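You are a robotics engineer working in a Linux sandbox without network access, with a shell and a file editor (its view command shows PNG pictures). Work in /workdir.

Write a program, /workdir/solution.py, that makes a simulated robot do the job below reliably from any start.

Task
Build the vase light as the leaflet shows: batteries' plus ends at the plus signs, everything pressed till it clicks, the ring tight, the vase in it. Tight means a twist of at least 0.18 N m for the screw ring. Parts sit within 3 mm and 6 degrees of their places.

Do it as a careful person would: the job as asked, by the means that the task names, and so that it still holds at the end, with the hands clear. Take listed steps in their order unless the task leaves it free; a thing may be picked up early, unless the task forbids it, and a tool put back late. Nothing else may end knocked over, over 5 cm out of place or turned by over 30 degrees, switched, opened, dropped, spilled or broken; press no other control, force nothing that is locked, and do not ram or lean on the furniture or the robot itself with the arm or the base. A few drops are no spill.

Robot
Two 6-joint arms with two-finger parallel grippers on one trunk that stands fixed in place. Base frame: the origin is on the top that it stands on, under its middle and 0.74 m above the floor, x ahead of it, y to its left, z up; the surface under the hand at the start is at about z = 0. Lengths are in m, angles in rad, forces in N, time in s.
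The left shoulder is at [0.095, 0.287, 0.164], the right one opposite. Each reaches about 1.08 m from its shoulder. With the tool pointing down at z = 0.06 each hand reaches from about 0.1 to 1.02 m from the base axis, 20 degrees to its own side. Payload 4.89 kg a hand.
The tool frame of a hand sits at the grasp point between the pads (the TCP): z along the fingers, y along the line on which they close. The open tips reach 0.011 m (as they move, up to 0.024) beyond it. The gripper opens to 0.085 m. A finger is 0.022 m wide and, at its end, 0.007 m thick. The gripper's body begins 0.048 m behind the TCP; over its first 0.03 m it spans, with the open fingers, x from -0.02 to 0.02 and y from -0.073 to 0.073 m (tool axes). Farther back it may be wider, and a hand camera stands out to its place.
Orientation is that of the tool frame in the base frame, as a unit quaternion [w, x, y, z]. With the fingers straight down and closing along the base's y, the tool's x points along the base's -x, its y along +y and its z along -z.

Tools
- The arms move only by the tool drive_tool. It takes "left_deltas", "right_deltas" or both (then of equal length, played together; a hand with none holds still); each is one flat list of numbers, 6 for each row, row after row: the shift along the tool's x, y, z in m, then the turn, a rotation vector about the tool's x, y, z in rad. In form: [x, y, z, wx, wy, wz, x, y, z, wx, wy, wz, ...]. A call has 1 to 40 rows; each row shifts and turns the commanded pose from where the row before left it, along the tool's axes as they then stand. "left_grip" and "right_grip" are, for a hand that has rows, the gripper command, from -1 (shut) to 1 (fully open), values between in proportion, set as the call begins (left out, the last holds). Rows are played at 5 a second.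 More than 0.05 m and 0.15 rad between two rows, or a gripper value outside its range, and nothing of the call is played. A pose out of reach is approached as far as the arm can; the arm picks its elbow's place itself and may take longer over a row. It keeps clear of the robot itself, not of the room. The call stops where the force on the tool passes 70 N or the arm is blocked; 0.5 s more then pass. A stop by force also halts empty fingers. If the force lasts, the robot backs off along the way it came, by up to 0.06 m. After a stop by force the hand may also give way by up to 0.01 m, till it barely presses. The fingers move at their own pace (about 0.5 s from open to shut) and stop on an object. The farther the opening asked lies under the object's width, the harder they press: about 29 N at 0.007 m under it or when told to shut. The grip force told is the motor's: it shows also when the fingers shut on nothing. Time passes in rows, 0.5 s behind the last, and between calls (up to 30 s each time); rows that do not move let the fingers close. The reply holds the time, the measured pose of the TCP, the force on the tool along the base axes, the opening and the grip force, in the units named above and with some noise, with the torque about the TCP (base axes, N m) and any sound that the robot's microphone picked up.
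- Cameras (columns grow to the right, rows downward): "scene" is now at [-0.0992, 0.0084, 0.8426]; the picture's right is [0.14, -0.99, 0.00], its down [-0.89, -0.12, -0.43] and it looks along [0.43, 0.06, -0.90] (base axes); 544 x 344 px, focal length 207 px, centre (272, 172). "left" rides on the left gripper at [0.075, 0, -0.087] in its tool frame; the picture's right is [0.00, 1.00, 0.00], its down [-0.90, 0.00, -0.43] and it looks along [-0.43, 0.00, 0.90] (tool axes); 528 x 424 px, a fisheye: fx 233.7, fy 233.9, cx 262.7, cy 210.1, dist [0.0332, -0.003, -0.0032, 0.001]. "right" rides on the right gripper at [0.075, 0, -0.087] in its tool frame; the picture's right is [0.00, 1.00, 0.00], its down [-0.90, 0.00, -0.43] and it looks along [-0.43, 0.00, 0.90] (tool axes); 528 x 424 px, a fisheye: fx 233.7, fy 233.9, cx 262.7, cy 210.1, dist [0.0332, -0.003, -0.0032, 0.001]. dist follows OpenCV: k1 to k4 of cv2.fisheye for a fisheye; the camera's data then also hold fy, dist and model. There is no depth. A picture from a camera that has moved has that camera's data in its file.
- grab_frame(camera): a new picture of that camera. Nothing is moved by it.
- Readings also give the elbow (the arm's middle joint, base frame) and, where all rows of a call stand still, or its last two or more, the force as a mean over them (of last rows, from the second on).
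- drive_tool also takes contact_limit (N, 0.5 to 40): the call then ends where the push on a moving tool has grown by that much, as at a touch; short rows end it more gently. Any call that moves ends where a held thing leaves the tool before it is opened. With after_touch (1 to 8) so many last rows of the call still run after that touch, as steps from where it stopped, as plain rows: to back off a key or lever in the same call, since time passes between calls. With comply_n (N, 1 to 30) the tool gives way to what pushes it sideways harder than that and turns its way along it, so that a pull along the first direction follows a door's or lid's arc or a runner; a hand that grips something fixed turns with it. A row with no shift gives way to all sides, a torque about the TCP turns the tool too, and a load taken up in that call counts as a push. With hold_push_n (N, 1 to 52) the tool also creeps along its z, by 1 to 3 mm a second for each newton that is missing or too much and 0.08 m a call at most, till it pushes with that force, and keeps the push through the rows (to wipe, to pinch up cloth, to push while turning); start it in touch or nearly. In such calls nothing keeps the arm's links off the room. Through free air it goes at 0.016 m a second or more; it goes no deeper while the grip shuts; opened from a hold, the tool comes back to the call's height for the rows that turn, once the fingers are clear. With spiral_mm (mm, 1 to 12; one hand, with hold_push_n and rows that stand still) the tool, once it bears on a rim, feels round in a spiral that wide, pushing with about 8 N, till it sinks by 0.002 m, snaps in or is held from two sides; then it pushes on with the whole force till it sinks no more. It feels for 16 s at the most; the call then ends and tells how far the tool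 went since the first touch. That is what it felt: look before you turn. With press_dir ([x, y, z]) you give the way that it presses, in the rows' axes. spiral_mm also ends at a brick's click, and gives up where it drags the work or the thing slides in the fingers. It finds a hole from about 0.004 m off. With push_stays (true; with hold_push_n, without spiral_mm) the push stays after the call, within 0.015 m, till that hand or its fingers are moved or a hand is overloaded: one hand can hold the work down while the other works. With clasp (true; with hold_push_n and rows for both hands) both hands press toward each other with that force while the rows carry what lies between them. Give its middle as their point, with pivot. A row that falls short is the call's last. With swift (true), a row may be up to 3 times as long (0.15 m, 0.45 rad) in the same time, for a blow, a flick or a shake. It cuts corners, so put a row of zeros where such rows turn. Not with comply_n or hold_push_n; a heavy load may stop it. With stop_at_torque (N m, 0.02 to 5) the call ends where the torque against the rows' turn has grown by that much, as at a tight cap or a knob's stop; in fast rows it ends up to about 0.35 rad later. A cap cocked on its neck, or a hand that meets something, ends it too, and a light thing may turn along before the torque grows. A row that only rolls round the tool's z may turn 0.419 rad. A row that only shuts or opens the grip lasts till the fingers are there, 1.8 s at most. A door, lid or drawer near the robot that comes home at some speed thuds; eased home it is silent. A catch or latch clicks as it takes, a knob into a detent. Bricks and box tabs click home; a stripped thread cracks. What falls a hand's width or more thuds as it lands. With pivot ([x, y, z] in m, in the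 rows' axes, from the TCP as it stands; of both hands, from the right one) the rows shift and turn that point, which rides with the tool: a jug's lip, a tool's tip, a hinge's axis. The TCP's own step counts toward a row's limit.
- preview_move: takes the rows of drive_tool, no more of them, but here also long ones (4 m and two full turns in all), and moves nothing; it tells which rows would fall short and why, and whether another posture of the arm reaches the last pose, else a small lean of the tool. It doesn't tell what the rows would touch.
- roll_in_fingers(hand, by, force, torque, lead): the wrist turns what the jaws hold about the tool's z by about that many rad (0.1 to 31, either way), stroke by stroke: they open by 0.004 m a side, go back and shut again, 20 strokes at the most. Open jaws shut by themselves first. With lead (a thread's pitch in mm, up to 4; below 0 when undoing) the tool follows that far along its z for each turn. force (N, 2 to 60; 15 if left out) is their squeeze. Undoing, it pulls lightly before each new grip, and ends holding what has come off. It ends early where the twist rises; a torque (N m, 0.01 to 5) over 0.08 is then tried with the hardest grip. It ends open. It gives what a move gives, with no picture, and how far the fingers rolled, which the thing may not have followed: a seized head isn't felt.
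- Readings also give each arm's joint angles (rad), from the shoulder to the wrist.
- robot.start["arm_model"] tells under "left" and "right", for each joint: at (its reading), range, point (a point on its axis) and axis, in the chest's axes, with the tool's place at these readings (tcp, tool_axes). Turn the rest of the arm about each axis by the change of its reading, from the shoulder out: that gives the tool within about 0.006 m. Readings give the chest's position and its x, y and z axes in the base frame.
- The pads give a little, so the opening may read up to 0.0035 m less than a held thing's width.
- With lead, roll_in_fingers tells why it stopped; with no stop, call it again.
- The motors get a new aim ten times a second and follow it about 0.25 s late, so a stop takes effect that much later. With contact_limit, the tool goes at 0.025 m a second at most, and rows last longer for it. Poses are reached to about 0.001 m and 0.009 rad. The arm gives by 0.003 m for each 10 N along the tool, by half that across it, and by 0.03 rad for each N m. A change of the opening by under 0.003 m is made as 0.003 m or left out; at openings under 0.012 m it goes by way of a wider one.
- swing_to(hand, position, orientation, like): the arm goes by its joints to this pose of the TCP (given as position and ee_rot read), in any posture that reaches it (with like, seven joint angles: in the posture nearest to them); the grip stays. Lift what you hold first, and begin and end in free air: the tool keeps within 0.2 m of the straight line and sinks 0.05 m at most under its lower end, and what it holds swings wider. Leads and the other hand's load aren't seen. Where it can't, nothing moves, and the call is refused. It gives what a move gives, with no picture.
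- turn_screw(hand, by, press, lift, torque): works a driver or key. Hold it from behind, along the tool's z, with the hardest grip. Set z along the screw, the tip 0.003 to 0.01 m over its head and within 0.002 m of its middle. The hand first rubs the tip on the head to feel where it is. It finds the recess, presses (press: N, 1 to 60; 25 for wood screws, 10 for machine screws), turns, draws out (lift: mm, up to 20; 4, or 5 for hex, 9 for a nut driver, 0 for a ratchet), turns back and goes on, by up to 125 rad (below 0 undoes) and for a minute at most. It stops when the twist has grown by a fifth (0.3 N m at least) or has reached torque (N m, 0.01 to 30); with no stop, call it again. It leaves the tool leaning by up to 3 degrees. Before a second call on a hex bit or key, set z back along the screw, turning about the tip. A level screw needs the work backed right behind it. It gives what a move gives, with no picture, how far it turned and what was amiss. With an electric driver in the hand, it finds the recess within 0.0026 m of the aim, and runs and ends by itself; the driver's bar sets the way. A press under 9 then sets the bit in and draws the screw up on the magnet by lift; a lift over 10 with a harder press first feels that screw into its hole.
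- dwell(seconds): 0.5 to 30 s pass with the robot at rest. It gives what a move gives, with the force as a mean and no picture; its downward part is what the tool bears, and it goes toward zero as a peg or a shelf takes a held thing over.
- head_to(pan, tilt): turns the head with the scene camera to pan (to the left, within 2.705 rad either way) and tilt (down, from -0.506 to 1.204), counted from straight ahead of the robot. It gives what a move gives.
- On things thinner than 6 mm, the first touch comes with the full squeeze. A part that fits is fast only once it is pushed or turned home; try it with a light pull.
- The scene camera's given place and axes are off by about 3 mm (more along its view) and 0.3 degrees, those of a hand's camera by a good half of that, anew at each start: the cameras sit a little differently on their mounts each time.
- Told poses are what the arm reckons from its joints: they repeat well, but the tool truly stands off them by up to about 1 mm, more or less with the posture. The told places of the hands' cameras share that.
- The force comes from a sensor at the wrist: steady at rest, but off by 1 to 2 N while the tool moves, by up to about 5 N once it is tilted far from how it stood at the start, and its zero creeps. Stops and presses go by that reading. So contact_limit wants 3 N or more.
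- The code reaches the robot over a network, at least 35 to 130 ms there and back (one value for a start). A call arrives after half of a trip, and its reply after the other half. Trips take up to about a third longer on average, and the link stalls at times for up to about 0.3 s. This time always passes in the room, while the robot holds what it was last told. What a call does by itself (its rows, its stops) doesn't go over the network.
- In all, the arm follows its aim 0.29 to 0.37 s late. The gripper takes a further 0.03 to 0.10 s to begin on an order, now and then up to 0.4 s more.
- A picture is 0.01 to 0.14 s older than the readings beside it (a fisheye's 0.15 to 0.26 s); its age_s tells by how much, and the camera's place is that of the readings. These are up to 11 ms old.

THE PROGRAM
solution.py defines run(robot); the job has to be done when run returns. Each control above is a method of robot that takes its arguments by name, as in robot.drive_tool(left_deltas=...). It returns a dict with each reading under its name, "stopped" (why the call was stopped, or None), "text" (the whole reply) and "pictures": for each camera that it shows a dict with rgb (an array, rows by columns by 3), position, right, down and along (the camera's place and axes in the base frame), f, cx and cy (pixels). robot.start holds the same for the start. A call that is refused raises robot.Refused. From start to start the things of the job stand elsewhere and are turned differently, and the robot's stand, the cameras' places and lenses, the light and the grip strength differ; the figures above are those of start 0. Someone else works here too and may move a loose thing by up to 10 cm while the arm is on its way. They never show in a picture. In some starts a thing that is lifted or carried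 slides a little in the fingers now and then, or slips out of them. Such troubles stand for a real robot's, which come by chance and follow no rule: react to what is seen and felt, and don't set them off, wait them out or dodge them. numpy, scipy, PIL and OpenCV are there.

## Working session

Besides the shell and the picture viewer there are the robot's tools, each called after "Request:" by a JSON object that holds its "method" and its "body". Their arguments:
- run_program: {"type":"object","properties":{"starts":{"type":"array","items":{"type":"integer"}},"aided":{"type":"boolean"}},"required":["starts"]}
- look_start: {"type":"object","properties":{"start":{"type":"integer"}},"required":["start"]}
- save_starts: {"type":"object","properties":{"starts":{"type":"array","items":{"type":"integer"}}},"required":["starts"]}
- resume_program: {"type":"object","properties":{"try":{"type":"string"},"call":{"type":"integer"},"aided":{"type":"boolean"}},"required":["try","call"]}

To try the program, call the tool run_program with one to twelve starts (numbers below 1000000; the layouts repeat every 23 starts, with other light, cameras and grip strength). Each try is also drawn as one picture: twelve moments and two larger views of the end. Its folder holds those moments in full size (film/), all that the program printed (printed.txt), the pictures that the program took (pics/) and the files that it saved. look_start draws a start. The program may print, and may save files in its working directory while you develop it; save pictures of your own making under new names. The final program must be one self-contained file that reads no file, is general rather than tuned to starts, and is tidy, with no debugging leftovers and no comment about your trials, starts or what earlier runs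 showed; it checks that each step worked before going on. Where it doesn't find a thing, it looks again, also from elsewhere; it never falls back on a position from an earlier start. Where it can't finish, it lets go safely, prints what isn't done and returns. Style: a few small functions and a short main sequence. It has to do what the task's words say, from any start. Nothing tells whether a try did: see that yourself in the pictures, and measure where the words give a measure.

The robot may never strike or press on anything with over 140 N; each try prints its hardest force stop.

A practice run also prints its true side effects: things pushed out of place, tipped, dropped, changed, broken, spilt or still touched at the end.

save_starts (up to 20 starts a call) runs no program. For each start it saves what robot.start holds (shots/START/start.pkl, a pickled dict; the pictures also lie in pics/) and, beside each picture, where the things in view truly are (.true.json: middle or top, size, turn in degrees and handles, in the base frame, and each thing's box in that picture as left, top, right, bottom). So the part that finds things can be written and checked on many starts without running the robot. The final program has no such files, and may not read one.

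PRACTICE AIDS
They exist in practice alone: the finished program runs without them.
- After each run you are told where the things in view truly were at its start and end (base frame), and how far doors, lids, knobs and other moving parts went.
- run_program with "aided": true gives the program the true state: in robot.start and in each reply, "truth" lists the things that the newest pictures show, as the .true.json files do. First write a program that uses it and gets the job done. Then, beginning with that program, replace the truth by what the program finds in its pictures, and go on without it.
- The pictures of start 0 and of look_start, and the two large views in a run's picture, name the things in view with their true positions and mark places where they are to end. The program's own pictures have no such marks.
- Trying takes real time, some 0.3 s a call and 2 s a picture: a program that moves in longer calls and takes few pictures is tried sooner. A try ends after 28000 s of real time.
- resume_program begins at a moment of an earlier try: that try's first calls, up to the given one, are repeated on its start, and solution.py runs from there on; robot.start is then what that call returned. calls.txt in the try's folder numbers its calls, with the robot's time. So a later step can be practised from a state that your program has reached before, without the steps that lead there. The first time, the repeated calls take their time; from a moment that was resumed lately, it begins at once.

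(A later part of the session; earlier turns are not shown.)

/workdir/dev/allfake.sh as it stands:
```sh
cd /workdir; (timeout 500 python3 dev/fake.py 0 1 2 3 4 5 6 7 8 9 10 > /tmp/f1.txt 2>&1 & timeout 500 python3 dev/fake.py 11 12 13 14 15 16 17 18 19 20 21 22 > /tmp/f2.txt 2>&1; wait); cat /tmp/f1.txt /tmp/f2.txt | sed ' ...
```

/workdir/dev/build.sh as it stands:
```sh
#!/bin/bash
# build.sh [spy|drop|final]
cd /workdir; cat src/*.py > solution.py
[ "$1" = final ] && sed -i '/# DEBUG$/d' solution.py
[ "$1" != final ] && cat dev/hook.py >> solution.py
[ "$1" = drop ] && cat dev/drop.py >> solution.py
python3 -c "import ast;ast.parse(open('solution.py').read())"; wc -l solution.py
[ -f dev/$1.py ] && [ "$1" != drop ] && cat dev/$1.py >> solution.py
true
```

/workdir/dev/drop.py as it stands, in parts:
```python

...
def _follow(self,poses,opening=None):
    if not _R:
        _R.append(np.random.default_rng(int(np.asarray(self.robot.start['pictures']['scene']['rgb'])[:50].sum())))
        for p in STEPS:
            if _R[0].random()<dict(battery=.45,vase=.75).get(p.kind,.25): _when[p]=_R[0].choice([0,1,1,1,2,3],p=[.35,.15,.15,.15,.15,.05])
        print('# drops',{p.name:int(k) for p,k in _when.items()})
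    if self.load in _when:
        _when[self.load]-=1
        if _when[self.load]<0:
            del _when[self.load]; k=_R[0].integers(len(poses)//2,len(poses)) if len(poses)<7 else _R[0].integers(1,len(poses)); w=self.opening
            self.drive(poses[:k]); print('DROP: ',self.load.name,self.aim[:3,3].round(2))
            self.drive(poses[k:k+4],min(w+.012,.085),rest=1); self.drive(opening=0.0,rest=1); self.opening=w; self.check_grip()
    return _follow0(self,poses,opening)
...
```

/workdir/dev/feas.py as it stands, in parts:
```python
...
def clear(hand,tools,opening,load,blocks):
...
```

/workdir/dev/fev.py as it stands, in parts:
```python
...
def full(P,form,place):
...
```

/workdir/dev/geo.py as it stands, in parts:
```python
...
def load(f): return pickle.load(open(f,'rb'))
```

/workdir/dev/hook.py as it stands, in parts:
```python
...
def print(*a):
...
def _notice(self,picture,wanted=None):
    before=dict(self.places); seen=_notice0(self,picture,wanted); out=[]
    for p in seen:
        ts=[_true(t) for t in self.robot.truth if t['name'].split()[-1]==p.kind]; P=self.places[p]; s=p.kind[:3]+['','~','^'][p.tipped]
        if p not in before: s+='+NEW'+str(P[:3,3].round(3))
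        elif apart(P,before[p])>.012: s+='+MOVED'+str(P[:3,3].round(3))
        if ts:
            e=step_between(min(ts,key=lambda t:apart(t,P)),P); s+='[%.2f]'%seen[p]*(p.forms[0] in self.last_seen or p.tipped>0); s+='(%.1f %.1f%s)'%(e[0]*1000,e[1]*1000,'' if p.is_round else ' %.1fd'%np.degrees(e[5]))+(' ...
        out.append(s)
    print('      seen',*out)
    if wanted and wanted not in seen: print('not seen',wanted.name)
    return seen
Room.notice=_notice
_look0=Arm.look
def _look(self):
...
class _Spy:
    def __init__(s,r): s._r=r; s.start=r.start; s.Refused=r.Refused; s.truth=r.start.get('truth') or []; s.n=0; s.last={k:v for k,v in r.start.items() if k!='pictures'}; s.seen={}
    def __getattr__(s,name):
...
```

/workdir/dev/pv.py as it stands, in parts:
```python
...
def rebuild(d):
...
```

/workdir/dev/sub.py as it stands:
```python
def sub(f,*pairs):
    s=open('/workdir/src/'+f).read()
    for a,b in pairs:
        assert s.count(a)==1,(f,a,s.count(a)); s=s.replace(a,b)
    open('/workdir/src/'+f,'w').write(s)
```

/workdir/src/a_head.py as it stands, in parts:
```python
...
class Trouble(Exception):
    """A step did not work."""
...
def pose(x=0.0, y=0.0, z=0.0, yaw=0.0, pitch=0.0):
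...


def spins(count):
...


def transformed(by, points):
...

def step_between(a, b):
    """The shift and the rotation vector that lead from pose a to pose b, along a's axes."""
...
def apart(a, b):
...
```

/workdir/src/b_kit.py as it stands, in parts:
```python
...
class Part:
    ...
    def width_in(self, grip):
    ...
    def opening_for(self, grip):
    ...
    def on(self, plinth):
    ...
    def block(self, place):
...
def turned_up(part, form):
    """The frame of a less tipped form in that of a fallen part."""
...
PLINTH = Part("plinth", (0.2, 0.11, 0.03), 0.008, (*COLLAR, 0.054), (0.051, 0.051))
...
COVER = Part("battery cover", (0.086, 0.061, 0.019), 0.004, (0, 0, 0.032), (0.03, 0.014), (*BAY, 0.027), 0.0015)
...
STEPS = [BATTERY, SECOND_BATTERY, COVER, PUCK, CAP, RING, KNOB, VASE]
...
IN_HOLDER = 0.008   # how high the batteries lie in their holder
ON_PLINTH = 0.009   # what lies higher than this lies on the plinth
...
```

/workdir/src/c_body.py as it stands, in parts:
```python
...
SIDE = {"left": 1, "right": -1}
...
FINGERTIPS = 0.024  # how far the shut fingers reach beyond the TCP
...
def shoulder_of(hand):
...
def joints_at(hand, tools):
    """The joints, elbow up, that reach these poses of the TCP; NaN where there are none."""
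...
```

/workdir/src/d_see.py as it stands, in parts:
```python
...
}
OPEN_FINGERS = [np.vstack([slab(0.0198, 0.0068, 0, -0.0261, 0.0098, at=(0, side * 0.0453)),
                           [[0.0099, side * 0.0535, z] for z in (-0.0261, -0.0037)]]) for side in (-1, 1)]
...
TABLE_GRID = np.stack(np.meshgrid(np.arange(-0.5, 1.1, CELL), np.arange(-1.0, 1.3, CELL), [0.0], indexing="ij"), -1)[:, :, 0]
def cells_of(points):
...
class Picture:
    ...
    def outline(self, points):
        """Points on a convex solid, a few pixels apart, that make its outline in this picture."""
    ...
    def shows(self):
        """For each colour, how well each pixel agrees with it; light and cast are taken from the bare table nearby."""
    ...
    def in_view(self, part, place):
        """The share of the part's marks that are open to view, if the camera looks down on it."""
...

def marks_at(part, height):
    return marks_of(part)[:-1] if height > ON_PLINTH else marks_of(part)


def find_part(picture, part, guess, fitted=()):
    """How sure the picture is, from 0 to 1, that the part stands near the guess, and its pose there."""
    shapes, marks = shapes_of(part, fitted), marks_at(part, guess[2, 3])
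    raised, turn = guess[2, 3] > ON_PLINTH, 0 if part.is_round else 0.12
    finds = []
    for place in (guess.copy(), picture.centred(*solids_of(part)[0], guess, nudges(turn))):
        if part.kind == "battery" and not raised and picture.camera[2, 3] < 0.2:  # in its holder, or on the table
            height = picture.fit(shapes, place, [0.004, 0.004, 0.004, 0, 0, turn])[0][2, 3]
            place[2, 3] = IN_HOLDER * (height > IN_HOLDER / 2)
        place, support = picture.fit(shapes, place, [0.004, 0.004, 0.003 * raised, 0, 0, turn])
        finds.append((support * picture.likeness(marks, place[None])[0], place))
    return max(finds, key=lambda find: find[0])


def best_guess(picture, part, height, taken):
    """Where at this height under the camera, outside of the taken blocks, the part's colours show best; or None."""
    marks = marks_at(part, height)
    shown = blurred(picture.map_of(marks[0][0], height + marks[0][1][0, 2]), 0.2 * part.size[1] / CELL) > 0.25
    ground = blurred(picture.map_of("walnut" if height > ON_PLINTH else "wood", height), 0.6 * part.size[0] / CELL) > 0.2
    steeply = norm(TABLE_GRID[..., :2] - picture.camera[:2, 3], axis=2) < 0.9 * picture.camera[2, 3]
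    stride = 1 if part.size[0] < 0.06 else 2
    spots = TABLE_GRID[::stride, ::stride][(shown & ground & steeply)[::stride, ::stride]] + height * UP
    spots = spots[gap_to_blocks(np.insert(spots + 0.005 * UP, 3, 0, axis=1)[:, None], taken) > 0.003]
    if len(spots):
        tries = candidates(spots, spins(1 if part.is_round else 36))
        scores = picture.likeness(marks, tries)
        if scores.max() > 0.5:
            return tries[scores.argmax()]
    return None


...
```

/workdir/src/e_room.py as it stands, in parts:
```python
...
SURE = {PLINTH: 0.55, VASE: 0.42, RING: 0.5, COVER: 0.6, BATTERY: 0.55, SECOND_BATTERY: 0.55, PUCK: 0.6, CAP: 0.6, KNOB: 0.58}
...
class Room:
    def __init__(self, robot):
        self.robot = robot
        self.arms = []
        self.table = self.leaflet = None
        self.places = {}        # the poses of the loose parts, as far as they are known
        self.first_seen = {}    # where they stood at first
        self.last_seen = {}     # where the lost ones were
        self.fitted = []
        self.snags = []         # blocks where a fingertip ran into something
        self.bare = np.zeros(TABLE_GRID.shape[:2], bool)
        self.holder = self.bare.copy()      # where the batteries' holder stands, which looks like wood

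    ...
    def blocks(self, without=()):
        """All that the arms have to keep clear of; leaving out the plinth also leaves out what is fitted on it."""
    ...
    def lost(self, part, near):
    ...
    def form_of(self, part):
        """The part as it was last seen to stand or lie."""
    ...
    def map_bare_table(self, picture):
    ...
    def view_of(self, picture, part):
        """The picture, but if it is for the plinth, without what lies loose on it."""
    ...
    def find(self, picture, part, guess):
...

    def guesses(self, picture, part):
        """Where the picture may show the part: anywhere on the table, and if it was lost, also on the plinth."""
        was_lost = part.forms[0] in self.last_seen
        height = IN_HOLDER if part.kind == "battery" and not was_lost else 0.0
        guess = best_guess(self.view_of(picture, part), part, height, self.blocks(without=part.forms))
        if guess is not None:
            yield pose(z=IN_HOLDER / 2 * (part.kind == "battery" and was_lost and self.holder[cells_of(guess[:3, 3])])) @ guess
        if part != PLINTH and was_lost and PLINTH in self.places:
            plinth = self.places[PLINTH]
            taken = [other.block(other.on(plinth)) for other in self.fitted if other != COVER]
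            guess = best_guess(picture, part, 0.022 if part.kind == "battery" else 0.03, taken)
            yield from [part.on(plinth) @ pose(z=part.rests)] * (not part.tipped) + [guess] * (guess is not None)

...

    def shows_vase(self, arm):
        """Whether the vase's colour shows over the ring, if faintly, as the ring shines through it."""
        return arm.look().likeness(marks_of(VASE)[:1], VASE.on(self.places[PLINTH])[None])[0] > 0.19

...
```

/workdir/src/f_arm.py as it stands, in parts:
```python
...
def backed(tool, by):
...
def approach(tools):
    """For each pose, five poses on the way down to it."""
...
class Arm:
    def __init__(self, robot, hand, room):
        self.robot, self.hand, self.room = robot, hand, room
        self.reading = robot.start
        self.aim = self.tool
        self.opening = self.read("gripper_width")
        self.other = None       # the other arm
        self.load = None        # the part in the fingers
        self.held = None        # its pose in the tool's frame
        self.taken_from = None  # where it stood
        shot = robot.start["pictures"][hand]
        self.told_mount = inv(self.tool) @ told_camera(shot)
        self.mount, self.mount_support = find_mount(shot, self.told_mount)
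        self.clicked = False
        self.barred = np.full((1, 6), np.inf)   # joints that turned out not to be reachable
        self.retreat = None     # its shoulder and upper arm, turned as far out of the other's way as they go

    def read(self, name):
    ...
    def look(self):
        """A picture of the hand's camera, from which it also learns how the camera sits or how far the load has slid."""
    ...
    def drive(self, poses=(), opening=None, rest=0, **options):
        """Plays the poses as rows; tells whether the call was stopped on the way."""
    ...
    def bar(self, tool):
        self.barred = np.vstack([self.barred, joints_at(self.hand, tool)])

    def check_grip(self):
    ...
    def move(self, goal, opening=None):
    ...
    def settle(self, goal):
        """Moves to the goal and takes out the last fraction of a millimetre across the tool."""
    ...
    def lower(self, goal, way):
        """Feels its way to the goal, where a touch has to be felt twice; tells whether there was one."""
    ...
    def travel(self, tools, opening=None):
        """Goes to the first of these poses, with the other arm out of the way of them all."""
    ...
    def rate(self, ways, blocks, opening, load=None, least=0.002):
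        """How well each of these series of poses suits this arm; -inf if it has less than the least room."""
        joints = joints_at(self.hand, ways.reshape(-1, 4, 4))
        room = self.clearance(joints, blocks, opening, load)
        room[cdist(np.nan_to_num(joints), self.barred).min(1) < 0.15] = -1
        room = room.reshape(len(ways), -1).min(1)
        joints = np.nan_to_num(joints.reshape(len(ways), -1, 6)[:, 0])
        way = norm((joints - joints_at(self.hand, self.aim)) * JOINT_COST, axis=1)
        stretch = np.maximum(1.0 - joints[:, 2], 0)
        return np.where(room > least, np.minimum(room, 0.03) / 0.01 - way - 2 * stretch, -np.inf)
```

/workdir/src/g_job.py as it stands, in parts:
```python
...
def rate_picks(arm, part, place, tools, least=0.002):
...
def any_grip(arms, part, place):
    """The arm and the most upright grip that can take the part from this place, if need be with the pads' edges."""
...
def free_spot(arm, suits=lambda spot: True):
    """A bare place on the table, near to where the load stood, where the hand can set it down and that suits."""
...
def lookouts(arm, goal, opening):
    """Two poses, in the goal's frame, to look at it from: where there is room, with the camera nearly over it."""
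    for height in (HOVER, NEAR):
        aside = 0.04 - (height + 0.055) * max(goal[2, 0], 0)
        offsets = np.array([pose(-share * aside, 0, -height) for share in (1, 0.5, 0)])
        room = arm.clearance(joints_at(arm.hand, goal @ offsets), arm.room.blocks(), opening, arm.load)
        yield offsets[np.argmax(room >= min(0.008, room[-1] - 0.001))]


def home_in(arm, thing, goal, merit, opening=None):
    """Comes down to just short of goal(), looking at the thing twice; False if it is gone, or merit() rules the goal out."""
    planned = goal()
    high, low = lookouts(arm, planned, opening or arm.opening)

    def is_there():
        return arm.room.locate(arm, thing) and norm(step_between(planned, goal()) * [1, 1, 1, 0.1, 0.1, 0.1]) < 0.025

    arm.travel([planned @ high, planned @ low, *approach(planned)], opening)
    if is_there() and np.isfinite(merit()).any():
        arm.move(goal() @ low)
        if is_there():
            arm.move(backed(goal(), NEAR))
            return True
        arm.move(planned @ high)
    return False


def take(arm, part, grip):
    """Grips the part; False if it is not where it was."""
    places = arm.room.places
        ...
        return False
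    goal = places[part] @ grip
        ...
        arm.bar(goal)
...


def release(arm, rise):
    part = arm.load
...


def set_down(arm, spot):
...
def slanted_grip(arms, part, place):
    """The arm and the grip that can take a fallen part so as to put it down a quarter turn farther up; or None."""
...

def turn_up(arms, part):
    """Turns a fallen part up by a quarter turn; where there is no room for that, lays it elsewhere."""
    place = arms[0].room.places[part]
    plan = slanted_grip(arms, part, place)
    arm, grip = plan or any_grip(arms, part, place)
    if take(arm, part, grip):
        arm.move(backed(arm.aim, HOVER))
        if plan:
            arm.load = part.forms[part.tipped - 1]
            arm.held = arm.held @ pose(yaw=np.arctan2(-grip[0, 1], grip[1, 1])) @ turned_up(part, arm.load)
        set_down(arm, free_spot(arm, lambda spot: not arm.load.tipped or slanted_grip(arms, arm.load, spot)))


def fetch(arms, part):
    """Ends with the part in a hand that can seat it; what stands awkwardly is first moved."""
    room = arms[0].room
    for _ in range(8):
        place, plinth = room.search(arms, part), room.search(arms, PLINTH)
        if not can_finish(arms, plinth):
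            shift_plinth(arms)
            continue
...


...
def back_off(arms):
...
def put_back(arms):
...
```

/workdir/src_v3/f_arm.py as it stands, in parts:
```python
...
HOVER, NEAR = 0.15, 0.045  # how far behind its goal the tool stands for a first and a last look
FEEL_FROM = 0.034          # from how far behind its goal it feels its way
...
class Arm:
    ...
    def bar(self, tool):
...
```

```bash
cd /workdir/dev; python3 - <<'E'
from sub import sub
sub('d_see.py',("""def best_guess(picture, part, height, taken):""","""def find_form(picture, part, guess):
    \"\"\"Like find_part, from close above, for a part that may lie any way up; also gives its form. In doubt the guess holds.\"\"\"
    finds = [(*find_part(picture, form, guess @ turn), form) for form in part.forms for turn in spins(1 if form.is_round else 12)]
    return max(finds, key=lambda find: find[0] * UPTURNED_WEIGHT[part.kind] ** (find[2].tipped == 2)
               + 0.04 * (find[2] == part and abs(step_between(guess, find[1])[5]) < 1))


def best_guess(picture, part, height, taken):"""),
("""OPEN_FINGERS = [""","""# What a match with the upturned shape counts against one with the upright shape, which has the same outline.
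UPTURNED_WEIGHT = {"puck": 0.85, "cap": 1.7, "ring": 1.05, "knob": 2.4}
OPEN_FINGERS = ["""))
E
cat > fev2.py <<'E'
from pv import *
D=pickle.load(open('/tmp/fdat.pkl','rb')); rng=np.random.default_rng(0); res=[]
for kind,true,f,T in D:
    if kind not in sys.argv[1].split(','): continue
    d=load(f); room,arm=rebuild(d); P=arm.look(); part=[p for p in STEPS if p.kind==kind][0]; G=T@pose(*rng.normal(0,.0015,2))
    b=[v for k,v in d['places'].items() if kind in k]
    res.append((kind,true,f,T,[[find_part(P,form,G@t) for t in spins(1 if form.is_round else 12)] for form in part.forms],b[0] if b else None))
pickle.dump(res,open('/tmp/fev_'+sys.argv[1][:3]+'.pkl','wb'))
E
cat > fsd.py <<'E'
from data import *
res=pickle.load(open('/tmp/fev_kno.pkl','rb'))+pickle.load(open('/tmp/fev_puc.pkl','rb'))
for kind in ('knob','puck','cap','ring'):
    o=[]
    for true in range(3):
        S=np.array([[max(c[0] for c in cs) for cs in r[4]] for r in res if r[0]==kind and r[1]==true]); low=S[:,true].min(); S=S*[1,1,UPTURNED_WEIGHT[kind]]; lead=S[:,true]-np.delete(S,true,1).max(1)
        o.append(f"{(lead>0).sum()}/{len(S)} {np.sort(lead)[:3]} low {low:.2f}")
    print(kind,' | '.join(o)); o={}
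    for r in res:
        if r[0]==kind and r[1]==1 and '031' in r[2] and r[5] is not None:
            c=max(r[4][1],key=lambda c:c[0]); other=max([x[0] for x in r[4][1] if abs(step_between(c[1],x[1])[5])>2.5]+[0])
            o.setdefault(r[2].split('/')[-2][-3:],[]).append('%d(%.2f)'%(np.degrees(step_between(r[5],c[1])[5]),c[0]-other))
    print('   ',' '.join(k+': '+' '.join(v) for k,v in o.items()))
E
export OMP_NUM_THREADS=1 OPENBLAS_NUM_THREADS=1; time (python3 fev2.py knob,cap & python3 fev2.py puck,ring; wait); python3 fsd.py
```

```text
knob 29/29 [0.09 0.1  0.16] low 0.84 | 25/26 [-0.07  0.01  0.02] low 0.76 | 32/32 [0.12 0.24 0.24] low 0.42
    245: 0(0.05) 0(0.19) -87(0.11) -86(0.11) 301: -179(0.01) 177(0.07) -3(0.04) -2(0.05) 302: -176(0.10) 178(0.06) -174(0.10) 178(0.05) 178(0.08) 9(0.21) 8(0.12) 1(0.04) -4(0.03) -2(0.13) 308: 0(0.06) 8(0.14) 309: 179(0.08) 178(0.11) -3(0.16) 5(0.15) 311: 178(0.19) 179(0.12)
puck 30/30 [0.16 0.17 0.17] low 0.67 | 25/25 [0.22 0.26 0.3 ] low 0.50 | 10/10 [0.09 0.13 0.16] low 0.68
    245: 1(0.00) -176(0.00) -178(0.02) -178(0.02) 301: -71(0.01) -69(0.02) 302: 0(0.00) -179(0.03) 0(0.00) 0(0.00) 308: -175(0.01) -176(0.02) 175(0.03) 176(0.03) 309: -3(0.01) 0(0.00) -6(0.01) -3(0.01) 311: 0(0.01) 179(0.05) 0(0.01) -177(0.02)
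cap 21/21 [0.1  0.29 0.29] low 0.92 | 21/21 [0.45 0.51 0.54] low 0.78 | 11/11 [0.21 0.22 0.34] low 0.61
    301: 0(0.01) 0(0.00) 0(0.01) 0(0.03) 0(0.03) 302: 177(0.03) 178(0.01) 178(0.00) 178(0.01) 0(0.01) 178(0.00) 308: -179(0.01) 0(0.01) 309: 179(0.01) 0(0.01) -179(0.01) -179(0.01) 311: 179(0.04) 179(0.00) 1(0.02) -179(0.00)
ring 24/25 [-0.01  0.03  0.04] low 0.54 | 16/16 [0.38 0.43 0.45] low 0.69 | 7/7 [0.05 0.05 0.11] low 0.50
    301: 0(0.00) 0(0.01) -179(0.04) -179(0.06) 302: 0(0.02) 179(0.01) 308: -179(0.01) -179(0.01)
real	1m0.778s
user	1m55.553s
sys	0m0.581s
```

```bash
cd /workdir/dev; python3 - <<'E'
from sub import sub
import re
sub('d_see.py',('"ring": 1.05','"ring": 1.03'))
s=open('/workdir/src/e_room.py').read()
a=s.index('    def guesses('); b=s.index('    def shows_vase(')
s=s[:a]+'''    def was_lost(self, part):
        return part.forms[0] in self.last_seen

    def guesses(self, picture, part):
        """Where the picture may show the part: anywhere on the table, and if it was lost, also on the plinth."""
        is_battery, was_lost = part.kind == "battery", self.was_lost(part)
        height = IN_HOLDER if is_battery and not was_lost else 0.0
        guesses = [best_guess(self.view_of(picture, part), part, height, self.blocks(without=part.forms))]
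        if is_battery and was_lost and guesses[0] is not None and self.holder[cells_of(guesses[0][:3, 3])]:
            guesses[0][2, 3] = IN_HOLDER / 2
        if was_lost and part != PLINTH and PLINTH in self.places:
            plinth = self.places[PLINTH]
            taken = [other.block(other.on(plinth)) for other in self.fitted if other != COVER or part.tipped]
            guesses.append(best_guess(picture, part, 0.022 if is_battery else 0.03, taken))
            if not part.tipped:
                guesses.append(part.on(plinth) @ pose(z=part.rests))
        return [guess for guess in guesses if guess is not None]

    def find_anew(self, picture, part):
        """Like find, but wherever the part may be."""
        others = [place for other, place in self.places.items() if other != part and PLINTH not in (part, other)]
        finds = [self.find(picture, part, guess) for guess in self.guesses(picture, part)]
        finds = [(sure, place) for sure, place in finds
                 if picture.in_view(part, place) > 0.6 and all(apart(place, other) > 0.008 for other in others)]
        return max(finds, key=sureness, default=(0, None))

    def follow_up(self, picture, part, found):
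        """For a part that shows badly in its place: the better of that find and a new one, if it is good enough."""
        anew = self.find_anew(picture, part)
        if anew[0] > found[0] and not (part.tipped and apart(anew[1], found[1]) < 0.012):
            found = anew
        if found[0] > SURE[part.forms[0]] * (0.6 if apart(found[1], self.places[part]) < 0.12 else 1):
            self.places[part] = found[1]
            return True
        return False

    def discover(self, picture, part):
        """Looks all over the picture for a part whose place isn't known; a lost one may lie any way up."""
        forms = part.forms if self.was_lost(part) else [part]
        sure, place, form = max([(*self.find_anew(picture, form), form) for form in forms], key=sureness)
        if sure > SURE[part]:
            self.places[form] = place
            self.first_seen.setdefault(part, place)

    def notice(self, picture, wanted=None):
        """Takes the places of the loose parts from a picture; gives the known ones that it shows."""
        away = self.fitted + [arm.load.forms[0] for arm in self.arms if arm.load]
        finds = {part: self.find(picture, part, place) for part, place in self.places.items()
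                 if part == wanted or picture.in_view(part, place) > 0.5}
        seen = [part for part in finds if finds[part][0] > SURE[part.forms[0]]]
        self.places.update({part: finds[part][1] for part in seen})
        for part in [self.form_of(part) for part in SURE if part not in away]:
            if part not in self.places:
                self.discover(picture, part)
            elif part in finds and part not in seen and self.follow_up(picture, part, finds[part]):
                seen.append(part)
        self.map_bare_table(picture)
        return seen

    def locate(self, arm, part, closely=False):
        """Looks from where the hand stands; tells whether the part is there as it was. If not seen, it counts as lost."""
        picture, place = arm.look(), self.places[part]
        if closely and self.was_lost(part) and part.kind in UPTURNED_WEIGHT:
            sure, found, form = find_form(picture, part, place)
            if sure > 0.4:
                del self.places[part]
                self.places[form] = found
                return form == part
        if part not in self.notice(picture, part):
            self.lost(part, place)
        return part in self.places

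'''+s[b:]
open('/workdir/src/e_room.py','w').write(s)
sub('d_see.py',("    return max(finds, key=lambda find: find[0])\n\n\ndef find_form","    return max(finds, key=sureness)\n\n\ndef find_form"),
("def marks_at(part, height):","def sureness(find):\n    return find[0]\n\n\ndef marks_at(part, height):"))
s=open('/workdir/src/g_job.py').read()
a=s.index('def take('); b=s.index('def release(')
s=s[:a]+'''def come_over(arm, part, grip):
    """Brings the open fingers over the part; False if it is not as it was."""
    places = arm.room.places
    return home_in(arm, part, lambda: places[part] @ grip, lambda: rate_picks(arm, part, places[part], grip[None]), part.opening_for(grip))


def grasp(arm, part, grip):
    """Feels its way down beside the part and shuts the fingers on it."""
    room, place = arm.room, arm.room.places[part]
    goal = place @ grip
    arm.settle(backed(goal, FEEL_FROM))
    touched = arm.lower(goal, goal[:3, 2])
    if step_between(arm.tool, goal)[2] > 0.003 + 0.013 * norm(goal[:2, 2]) + 0.003 * (place[2, 3] > ON_PLINTH):
        arm.bar(goal)
        tips = [arm.tool @ pose(0, side * (arm.opening / 2 + 0.004), FINGERTIPS) for side in (-1, 1)]
        room.snags += [(tip, (0.01, 0.002, 0.002), 0.0) for tip in tips if touched]
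        raise Trouble(f"the fingers don't get down beside the {part.name}")
    arm.drive(opening=0.0, rest=1)
    arm.opening, arm.load, arm.held, arm.taken_from = part.width_in(grip), part, inv(grip), room.places.pop(part)
    arm.check_grip()
    room.snags.clear()


def take(arm, part, grip):
    """Grips the part; False if it is not as it was."""
    is_there = come_over(arm, part, grip)
    if is_there:
        grasp(arm, part, grip)
    return is_there


'''+s[b:]
a=s.index('def turn_up('); b=s.index('def fetch(')
s=s[:a]+'''def turn_up(arms, part):
    """Looks closely at a fallen part and turns it up by a quarter turn; where there is no room for that, lays it elsewhere."""
    places = arms[0].room.places
    arm, grip = any_grip(arms, part, places[part])
    if not come_over(arm, part, grip):
        return
    slanted = slanted_grip(arms, part, places[part])
    if slanted:
        arm.move(backed(arm.aim, HOVER - NEAR))
        arm, grip = slanted
        arm.travel(approach(places[part] @ grip), part.opening_for(grip))
    grasp(arm, part, grip)
    arm.move(backed(arm.aim, HOVER))
    if slanted:
        arm.load = part.forms[part.tipped - 1]
        arm.held = arm.held @ pose(yaw=np.arctan2(-grip[0, 1], grip[1, 1])) @ turned_up(part, arm.load)
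    set_down(arm, free_spot(arm, lambda spot: not arm.load.tipped or slanted_grip(arms, arm.load, spot)))


'''+s[b:]
open('/workdir/src/g_job.py','w').write(s)
sub('g_job.py',("""    def is_there():
        return arm.room.locate(arm, thing) and""","""    def is_there(closely):
        return arm.room.locate(arm, thing, closely) and"""),
("if is_there() and np.isfinite","if is_there(closely=False) and np.isfinite"),("        if is_there():\n","        if is_there(closely=True):\n"),
("""    for height in (HOVER, NEAR):
        aside = 0.04 - (height + 0.055) * max(goal[2, 0], 0)
        offsets = np.array([pose(-share * aside, 0, -height) for share in (1, 0.5, 0)])
""","""    for height in (HOVER, NEAR):
        aside = 0.04 - (height + 0.055) * max(goal[2, 0], 0)
        offsets = np.array([pose(-share * aside, 0, -height) for share in (1, 0.5, 0)])
"""))
E
grep -n "def fit_once" -A16 ../src/g_job.py; cat fake.py | head -80
```

```text
344:def fit_once(arms, part):
345-    """One try at a part, from wherever it is; tells whether it is home."""
346-    room = arms[0].room
347-    for _ in range(4):
348-        if room.form_of(part).tipped:
349-            turn_up(arms, room.form_of(part))
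350-    room.search(arms, PLINTH)
351-    place = room.search(arms, part)
352-    if not room.is_in_seat(part):
353-        return seat(fetch(arms, part))
354-    if part == RING:
355-        arm, grip = direct_grip(arms, part, place, room.places[PLINTH]) or any_grip(arms, part, place)
356-        return take(arm, part, grip) and finish(arm, False)
357-    return not part.clicks or press_home(arms, part)
358-
359-
360-def back_off(arms):
from lib import *
import lib,time,io,contextlib
from layouts import layout
exec(open('/workdir/dev/aided.py').read(),lib.__dict__)
class Fake:
    class Refused(Exception): pass
    def __init__(s,k):
        s.start=load(f'shots/{k}/start.pkl'); s.truth=[dict(t) for t in layout(k%23)]; s.T={h:tool_of(s.start,h) for h in SIDE}; s.w={h:.085 for h in SIDE}; s.t=0; s.held={}; s.n=0; s.pics=0; s.log=[]
        if not any(t['name']=='dimmer knob' for t in s.truth): s.truth.append(dict(name='dimmer knob',centre=[.45,.35,.009],yaw=0,foot_top_z=[0,.017]))
    def reply(s,stopped=None,text=''):
        r=dict(stopped=stopped,text=text,t=s.t)
        for h in SIDE:
            r[h+'_position']=s.T[h][:3,3]; r[h+'_ee_rot']=np.roll(Rotation.from_matrix(s.T[h][:3,:3]).as_quat(),1); r[h+'_gripper_width']=s.w[h]; r[h+'_grasp_force']=0; r[h+'_moment']=[0,0,.4]; r[h+'_contact_force']=[0,0,0]
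        return r
    def grab_frame(s,camera): s.pics+=1; return dict(pictures={camera:s.start['pictures']['scene']})
    def drive_tool(s,**kw):
        h='left' if 'left_deltas' in kw else 'right'; rows=np.reshape(kw[h+'_deltas'],(-1,6)); assert len(rows)<=40; s.n+=1; s.t+=len(rows)*.2+.6
        assert norm(rows[:,:3],axis=1).max()<=.05 and (norm(rows[:,3:],axis=1).max()<=.15 or (abs(rows[:,3:5]).max()<1e-6 and abs(rows[:,5]).max()<.419)),rows
        if h+'_grip' in kw:
            w=(kw[h+'_grip']+1)*.0425; s.w[h]=w
            if w==0:
                t=min([t for t in s.truth if t['name'].split()[-1] in [p.kind for p in STEPS+[PLINTH]]],key=lambda t:norm(lib.true_pose(t)[:2,3]+(lib.true_pose(t)[:2,:2]@COLLAR if 'plinth' in t['name'] else 0)-s.T[h][:2,3])+(.002 if t['foot_top_z'][0]>.02 and 'ring' not in t['name'] or 'plinth' in t['name'] else 0))
                p=[p for p in STEPS+[PLINTH] if p.kind==t['name'].split()[-1]][0]; s.w[h]=p.handle[1]; s.held[h]=(t,inv(s.T[h])@lib.true_pose(t),p)
                if abs(s.held[h][1][1,0])>.7: s.w[h]=p.handle[0]
                if not s.log or p.kind=='battery' or s.log[-1]!=h[0]+':'+p.kind[:3]: s.log.append(h[0]+':'+p.kind[:3]+('' if s.T[h][2,2]<-.99 else '/%.1f'%np.arccos(-s.T[h][2,2])))
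            else: s.held.pop(h,None)
        stop=None; text='snap'
        for r in rows:
            N=stepped(s.T[h],r)
            if 'contact_limit' in kw and h in s.held:
                t,rel,p=s.held[h]; P=N@rel; pl=[lib.true_pose(t) for t in s.truth if 'plinth' in t['name']][0]
                if P[2,3]<(p.seat[2] if p.seat and apart(P,pl)<.09 else 0)-.0005: stop='force'; text+=" on the row's line"; break
            if 'stop_at_torque' in kw:
                s.ring=getattr(s,'ring',0)+r[5]
                if s.ring>12.55: stop='torque'; break
            s.T[h]=N
        if h in s.held:
            t,rel,p=s.held[h]; P=s.T[h]@rel
            if p==PLINTH: s.log.append('(%.2f,%.0f)'%(apart(P,lib.true_pose(t)),np.degrees(step_between(P,lib.true_pose(t))[5])))
            t['centre']=[*P[:2,3],P[2,3]+.007]; t['foot_top_z']=[P[2,3],0]; t['yaw']=np.degrees(np.arctan2(P[1,0],P[0,0]))-(90 if p.kind=='battery' else 0)
        return s.reply(stop,text)
lib.Room.is_bare=lambda self,spot,part,margin:(lambda r,l: -.85+r<l[0]<-r and l[1]<-r and gap_to_blocks(np.array([[[*spot[:2,3],.01,r]]]),self.blocks())[0]>0 and min(norm(spot[:2,3]-shoulder_of(h)[:2]) for h in SIDE)>.08+r)(np.hypot(*part.size[:2])/2+margin,(inv(self.table)@spot)[:2,3])
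_cs=lib.Room.can_slide
def cs(self,way):
    l=transformed(inv(self.table),TABLE_GRID); self.bare=(l[...,0]<0)&(l[...,0]>-.85)&(l[...,1]<0)
    for h in SIDE: self.bare&=norm(TABLE_GRID[...,:2]-shoulder_of(h)[:2],axis=2)>.09
    return _cs(self,way)
lib.Room.can_slide=cs
for k in (map(int,sys.argv[1:]) if len(sys.argv)>1 else range(23)):
    f=Fake(k); t=time.time(); out=io.StringIO()
    with contextlib.redirect_stdout(out): lib.run(f)
    print(k,'cpu %.0f'%(time.time()-t),'t %.0f'%f.t,'calls',f.n,'pics',f.pics,*f.log,[l for l in out.getvalue().split('\n') if ':' in l],flush=True)
```

```bash
cd /workdir/dev; cat aided.py; python3 - <<'E'
from sub import sub
sub('g_job.py',("""    for _ in range(4):
        if room.form_of(part).tipped:""","""    for _ in range(6):
        if room.form_of(part).tipped:"""),
("""    room = arms[0].room
    back_off(arms)
    put_back(arms)
""","""    room = arms[0].room
    if tried % 4 == 3:      # what was ruled out gets another chance
        room.snags.clear()
        room.barred.clear()
    back_off(arms)
    put_back(arms)
"""))
sub('e_room.py',("""        self.snags = []         # blocks where a fingertip ran into something
""","""        self.snags = []         # blocks where a fingertip ran into something
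        self.barred = {}        # for each hand, joints that turned out not to be reachable
"""))
sub('f_arm.py',("""        self.barred = np.full((1, 6), np.inf)   # joints that turned out not to be reachable
""",""),("self.barred = np.vstack([self.barred, joints_at(self.hand, tool)])","self.room.barred.setdefault(self.hand, []).append(joints_at(self.hand, tool))"),
("""        room[cdist(np.nan_to_num(joints), self.barred).min(1) < 0.15] = -1
""","""        for barred in self.room.barred.get(self.hand, []):
            room[norm(joints - barred, axis=1) < 0.15] = -1
"""))
s=open('hook.py').read()
s=s.replace("    for p in seen:\n","    for p in seen+[p for p in self.places if p not in before]:\n").replace("s+='[%.2f]'%seen[p]*(p.forms[0] in self.last_seen or p.tipped>0); ","")
s=s.replace("_look0=Arm.look","""_form0=find_form
def find_form(picture,part,guess):
    r=_form0(picture,part,guess); t=[t for t in _SPY[0].truth if t['name'].split()[-1]==part.kind]
    print(f"form: {part.kind} {part.tipped}->{r[2].tipped} {r[0]:.2f} yaw {np.degrees(step_between(guess,r[1])[5]):.0f}",*[f"true {x['tilt']} off {norm(r[1][:2,3]-x['centre'][:2])*1000:.0f}" for x in t]); return r
_SPY=[]
_look0=Arm.look""").replace("s._r=r; s.start","_SPY.append(s); s._r=r; s.start")
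open('hook.py','w').write(s)
E
```

```text
# ---- offline only: the eyes are fed with the truth
def true_pose(t):
    k=t['name'].split()[-1]; yaw=np.radians(t['yaw'])+(np.pi/2 if k=='battery' else 0)
    P=pose(*t['centre'][:2],t['centre'][2]-0.007 if k=='battery' else max(0,t['foot_top_z'][0]),yaw)
    if k=='battery' and abs(P[2,3]-IN_HOLDER)<.001: P[2,3]=IN_HOLDER
    return P
def _notice(self,picture,wanted=None):
    seen=[]
    for t in self.robot.truth:
        P=true_pose(t); k=t['name'].split()[-1]
        if 'holder' in t['name'] or t['name'].startswith(('corner','dome')): continue
        parts=[p for p in STEPS+[PLINTH] if p.kind==k and p not in self.fitted and p not in seen and not any(a.load==p for a in self.arms)]
        if k=='battery':
            if P[2,3]>0.0105: continue
            parts.sort(key=lambda p: apart(self.places[p],P) if p in self.places else 0.03)
        if parts and P[2,3]<0.02: self.places[parts[0]]=P; seen.append(parts[0])
    return seen
Room.notice=_notice; Arm.look=lambda self: self.robot.grab_frame(camera=self.hand)
Room.shows_in_seat=lambda *a:True
```

```bash
cd /workdir/dev; sed -i 's/self.places\[parts\[0\]\]=P; seen.append(parts\[0\])/self.places[parts[0]]=P; seen.append(parts[0]); self.first_seen.setdefault(parts[0],P)/; s/^Room.shows_in_seat=/Room.shows_vase=/' aided.py
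python3 - <<'E'
s=open('fake.py').read()
a=s.index('lib.Room.is_bare='); b=s.index('for k in (map')
s=s[:a]+'''def mb(self,picture):
    l=transformed(inv(self.table),TABLE_GRID); self.bare=(l[...,0]<0)&(l[...,0]>-.85)&(l[...,1]<0)
    for h in SIDE: self.bare&=norm(TABLE_GRID[...,:2]-shoulder_of(h)[:2],axis=2)>.09
lib.Room.map_bare_table=mb
'''+s[b:]
open('fake.py','w').write(s)
E
export OMP_NUM_THREADS=1 OPENBLAS_NUM_THREADS=1; time bash allfake.sh | cut -c1-200; sed -i 's/dict(battery=.45,vase=.75).get(p.kind,.25)/dict(battery=.15,cover=.2,vase=.35).get(p.kind,.65)/' drop.py; bash build.sh drop
```

```text
0 cpu 3 t 287  l:bat l:bat l:cov l:puc l:cap l:rin r:kno r:vas []
1 cpu 4 t 306  l:bat l:bat l:cov l:puc l:cap l:rin/0.2 l:rin l:kno r:vas []
2 cpu 14 t 333  r:bat r:bat r:cov r:puc l:cap/0.5 l:cap l:rin l:kno l:vas []
3 cpu 3 t 298  l:bat l:bat l:cov/0.2 l:cov l:puc l:cap l:rin l:kno l:vas []
4 cpu 5 t 311  r:bat r:bat l:cov/0.5 r:cov r:puc r:cap r:rin r:kno r:vas []
5 cpu 9 t 377  l:bat r:bat l:bat l:cov/0.2 l:cov r:puc r:cap r:rin l:kno/0.2 l:kno l:vas []
6 cpu 47 t 438  r:pli (0.04,9) l:bat l:bat r:bat l:cov/0.4 l:cov r:puc r:cap/0.4 r:cap r:rin l:kno r:kno r:vas []
7 cpu 29 t 425  r:pli (0.04,-26) l:bat r:bat l:bat r:bat l:cov r:cov r:puc r:cap r:rin l:kno l:vas []
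8 cpu 9 t 304  l:bat l:bat l:cov l:puc l:cap l:rin r:kno r:vas []
9 cpu 16 t 367  l:bat l:bat l:cov r:puc l:puc l:cap r:rin l:rin l:kno l:vas []
10 cpu 21 t 380  l:bat l:bat l:cov l:puc r:cap/0.2 r:cap r:rin/0.2 r:rin l:kno/0.2 l:kno l:vas []
11 cpu 7 t 345  r:bat r:bat r:cov/0.4 l:cov l:puc l:cap l:rin/0.2 l:rin l:kno l:vas []
12 cpu 6 t 387  l:bat/0.2 l:bat l:bat/0.2 l:bat/0.2 l:bat l:cov l:puc r:cap/0.2 r:cap r:rin l:kno r:vas []
13 cpu 2 t 273  l:bat l:bat l:cov r:puc r:cap r:rin l:kno r:vas []
14 cpu 11 t 286  l:bat l:bat r:cov r:puc r:cap r:rin l:kno l:vas []
15 cpu 3 t 301  l:bat l:bat l:cov r:puc l:cap r:rin l:kno l:vas []
16 cpu 12 t 311  l:bat l:bat l:cov l:puc l:cap/0.2 r:cap r:rin r:kno r:vas []
17 cpu 38 t 343  l:pli (0.02,-10) l:bat l:bat l:cov r:puc r:cap r:rin l:kno r:kno l:vas []
18 cpu 39 t 466  l:bat r:bat l:bat r:bat l:cov r:cov r:puc r:cap r:rin l:kno r:kno r:vas []
19 cpu 7 t 311  l:bat l:bat r:cov r:puc r:cap l:rin r:kno r:vas []
20 cpu 8 t 366  l:bat r:bat l:bat l:cov l:puc l:cap r:rin/0.2 r:rin l:kno l:vas []
21 cpu 32 t 374  l:pli (0.01,6) l:bat l:bat l:cov r:puc l:puc l:cap r:rin/0.2 l:rin l:kno l:vas []
22 cpu 7 t 298  l:bat l:bat r:cov r:puc r:cap l:rin l:kno l:vas []
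1575 solution.py
real	2m52.888s
user	5m25.626s
sys	0m0.745s
```

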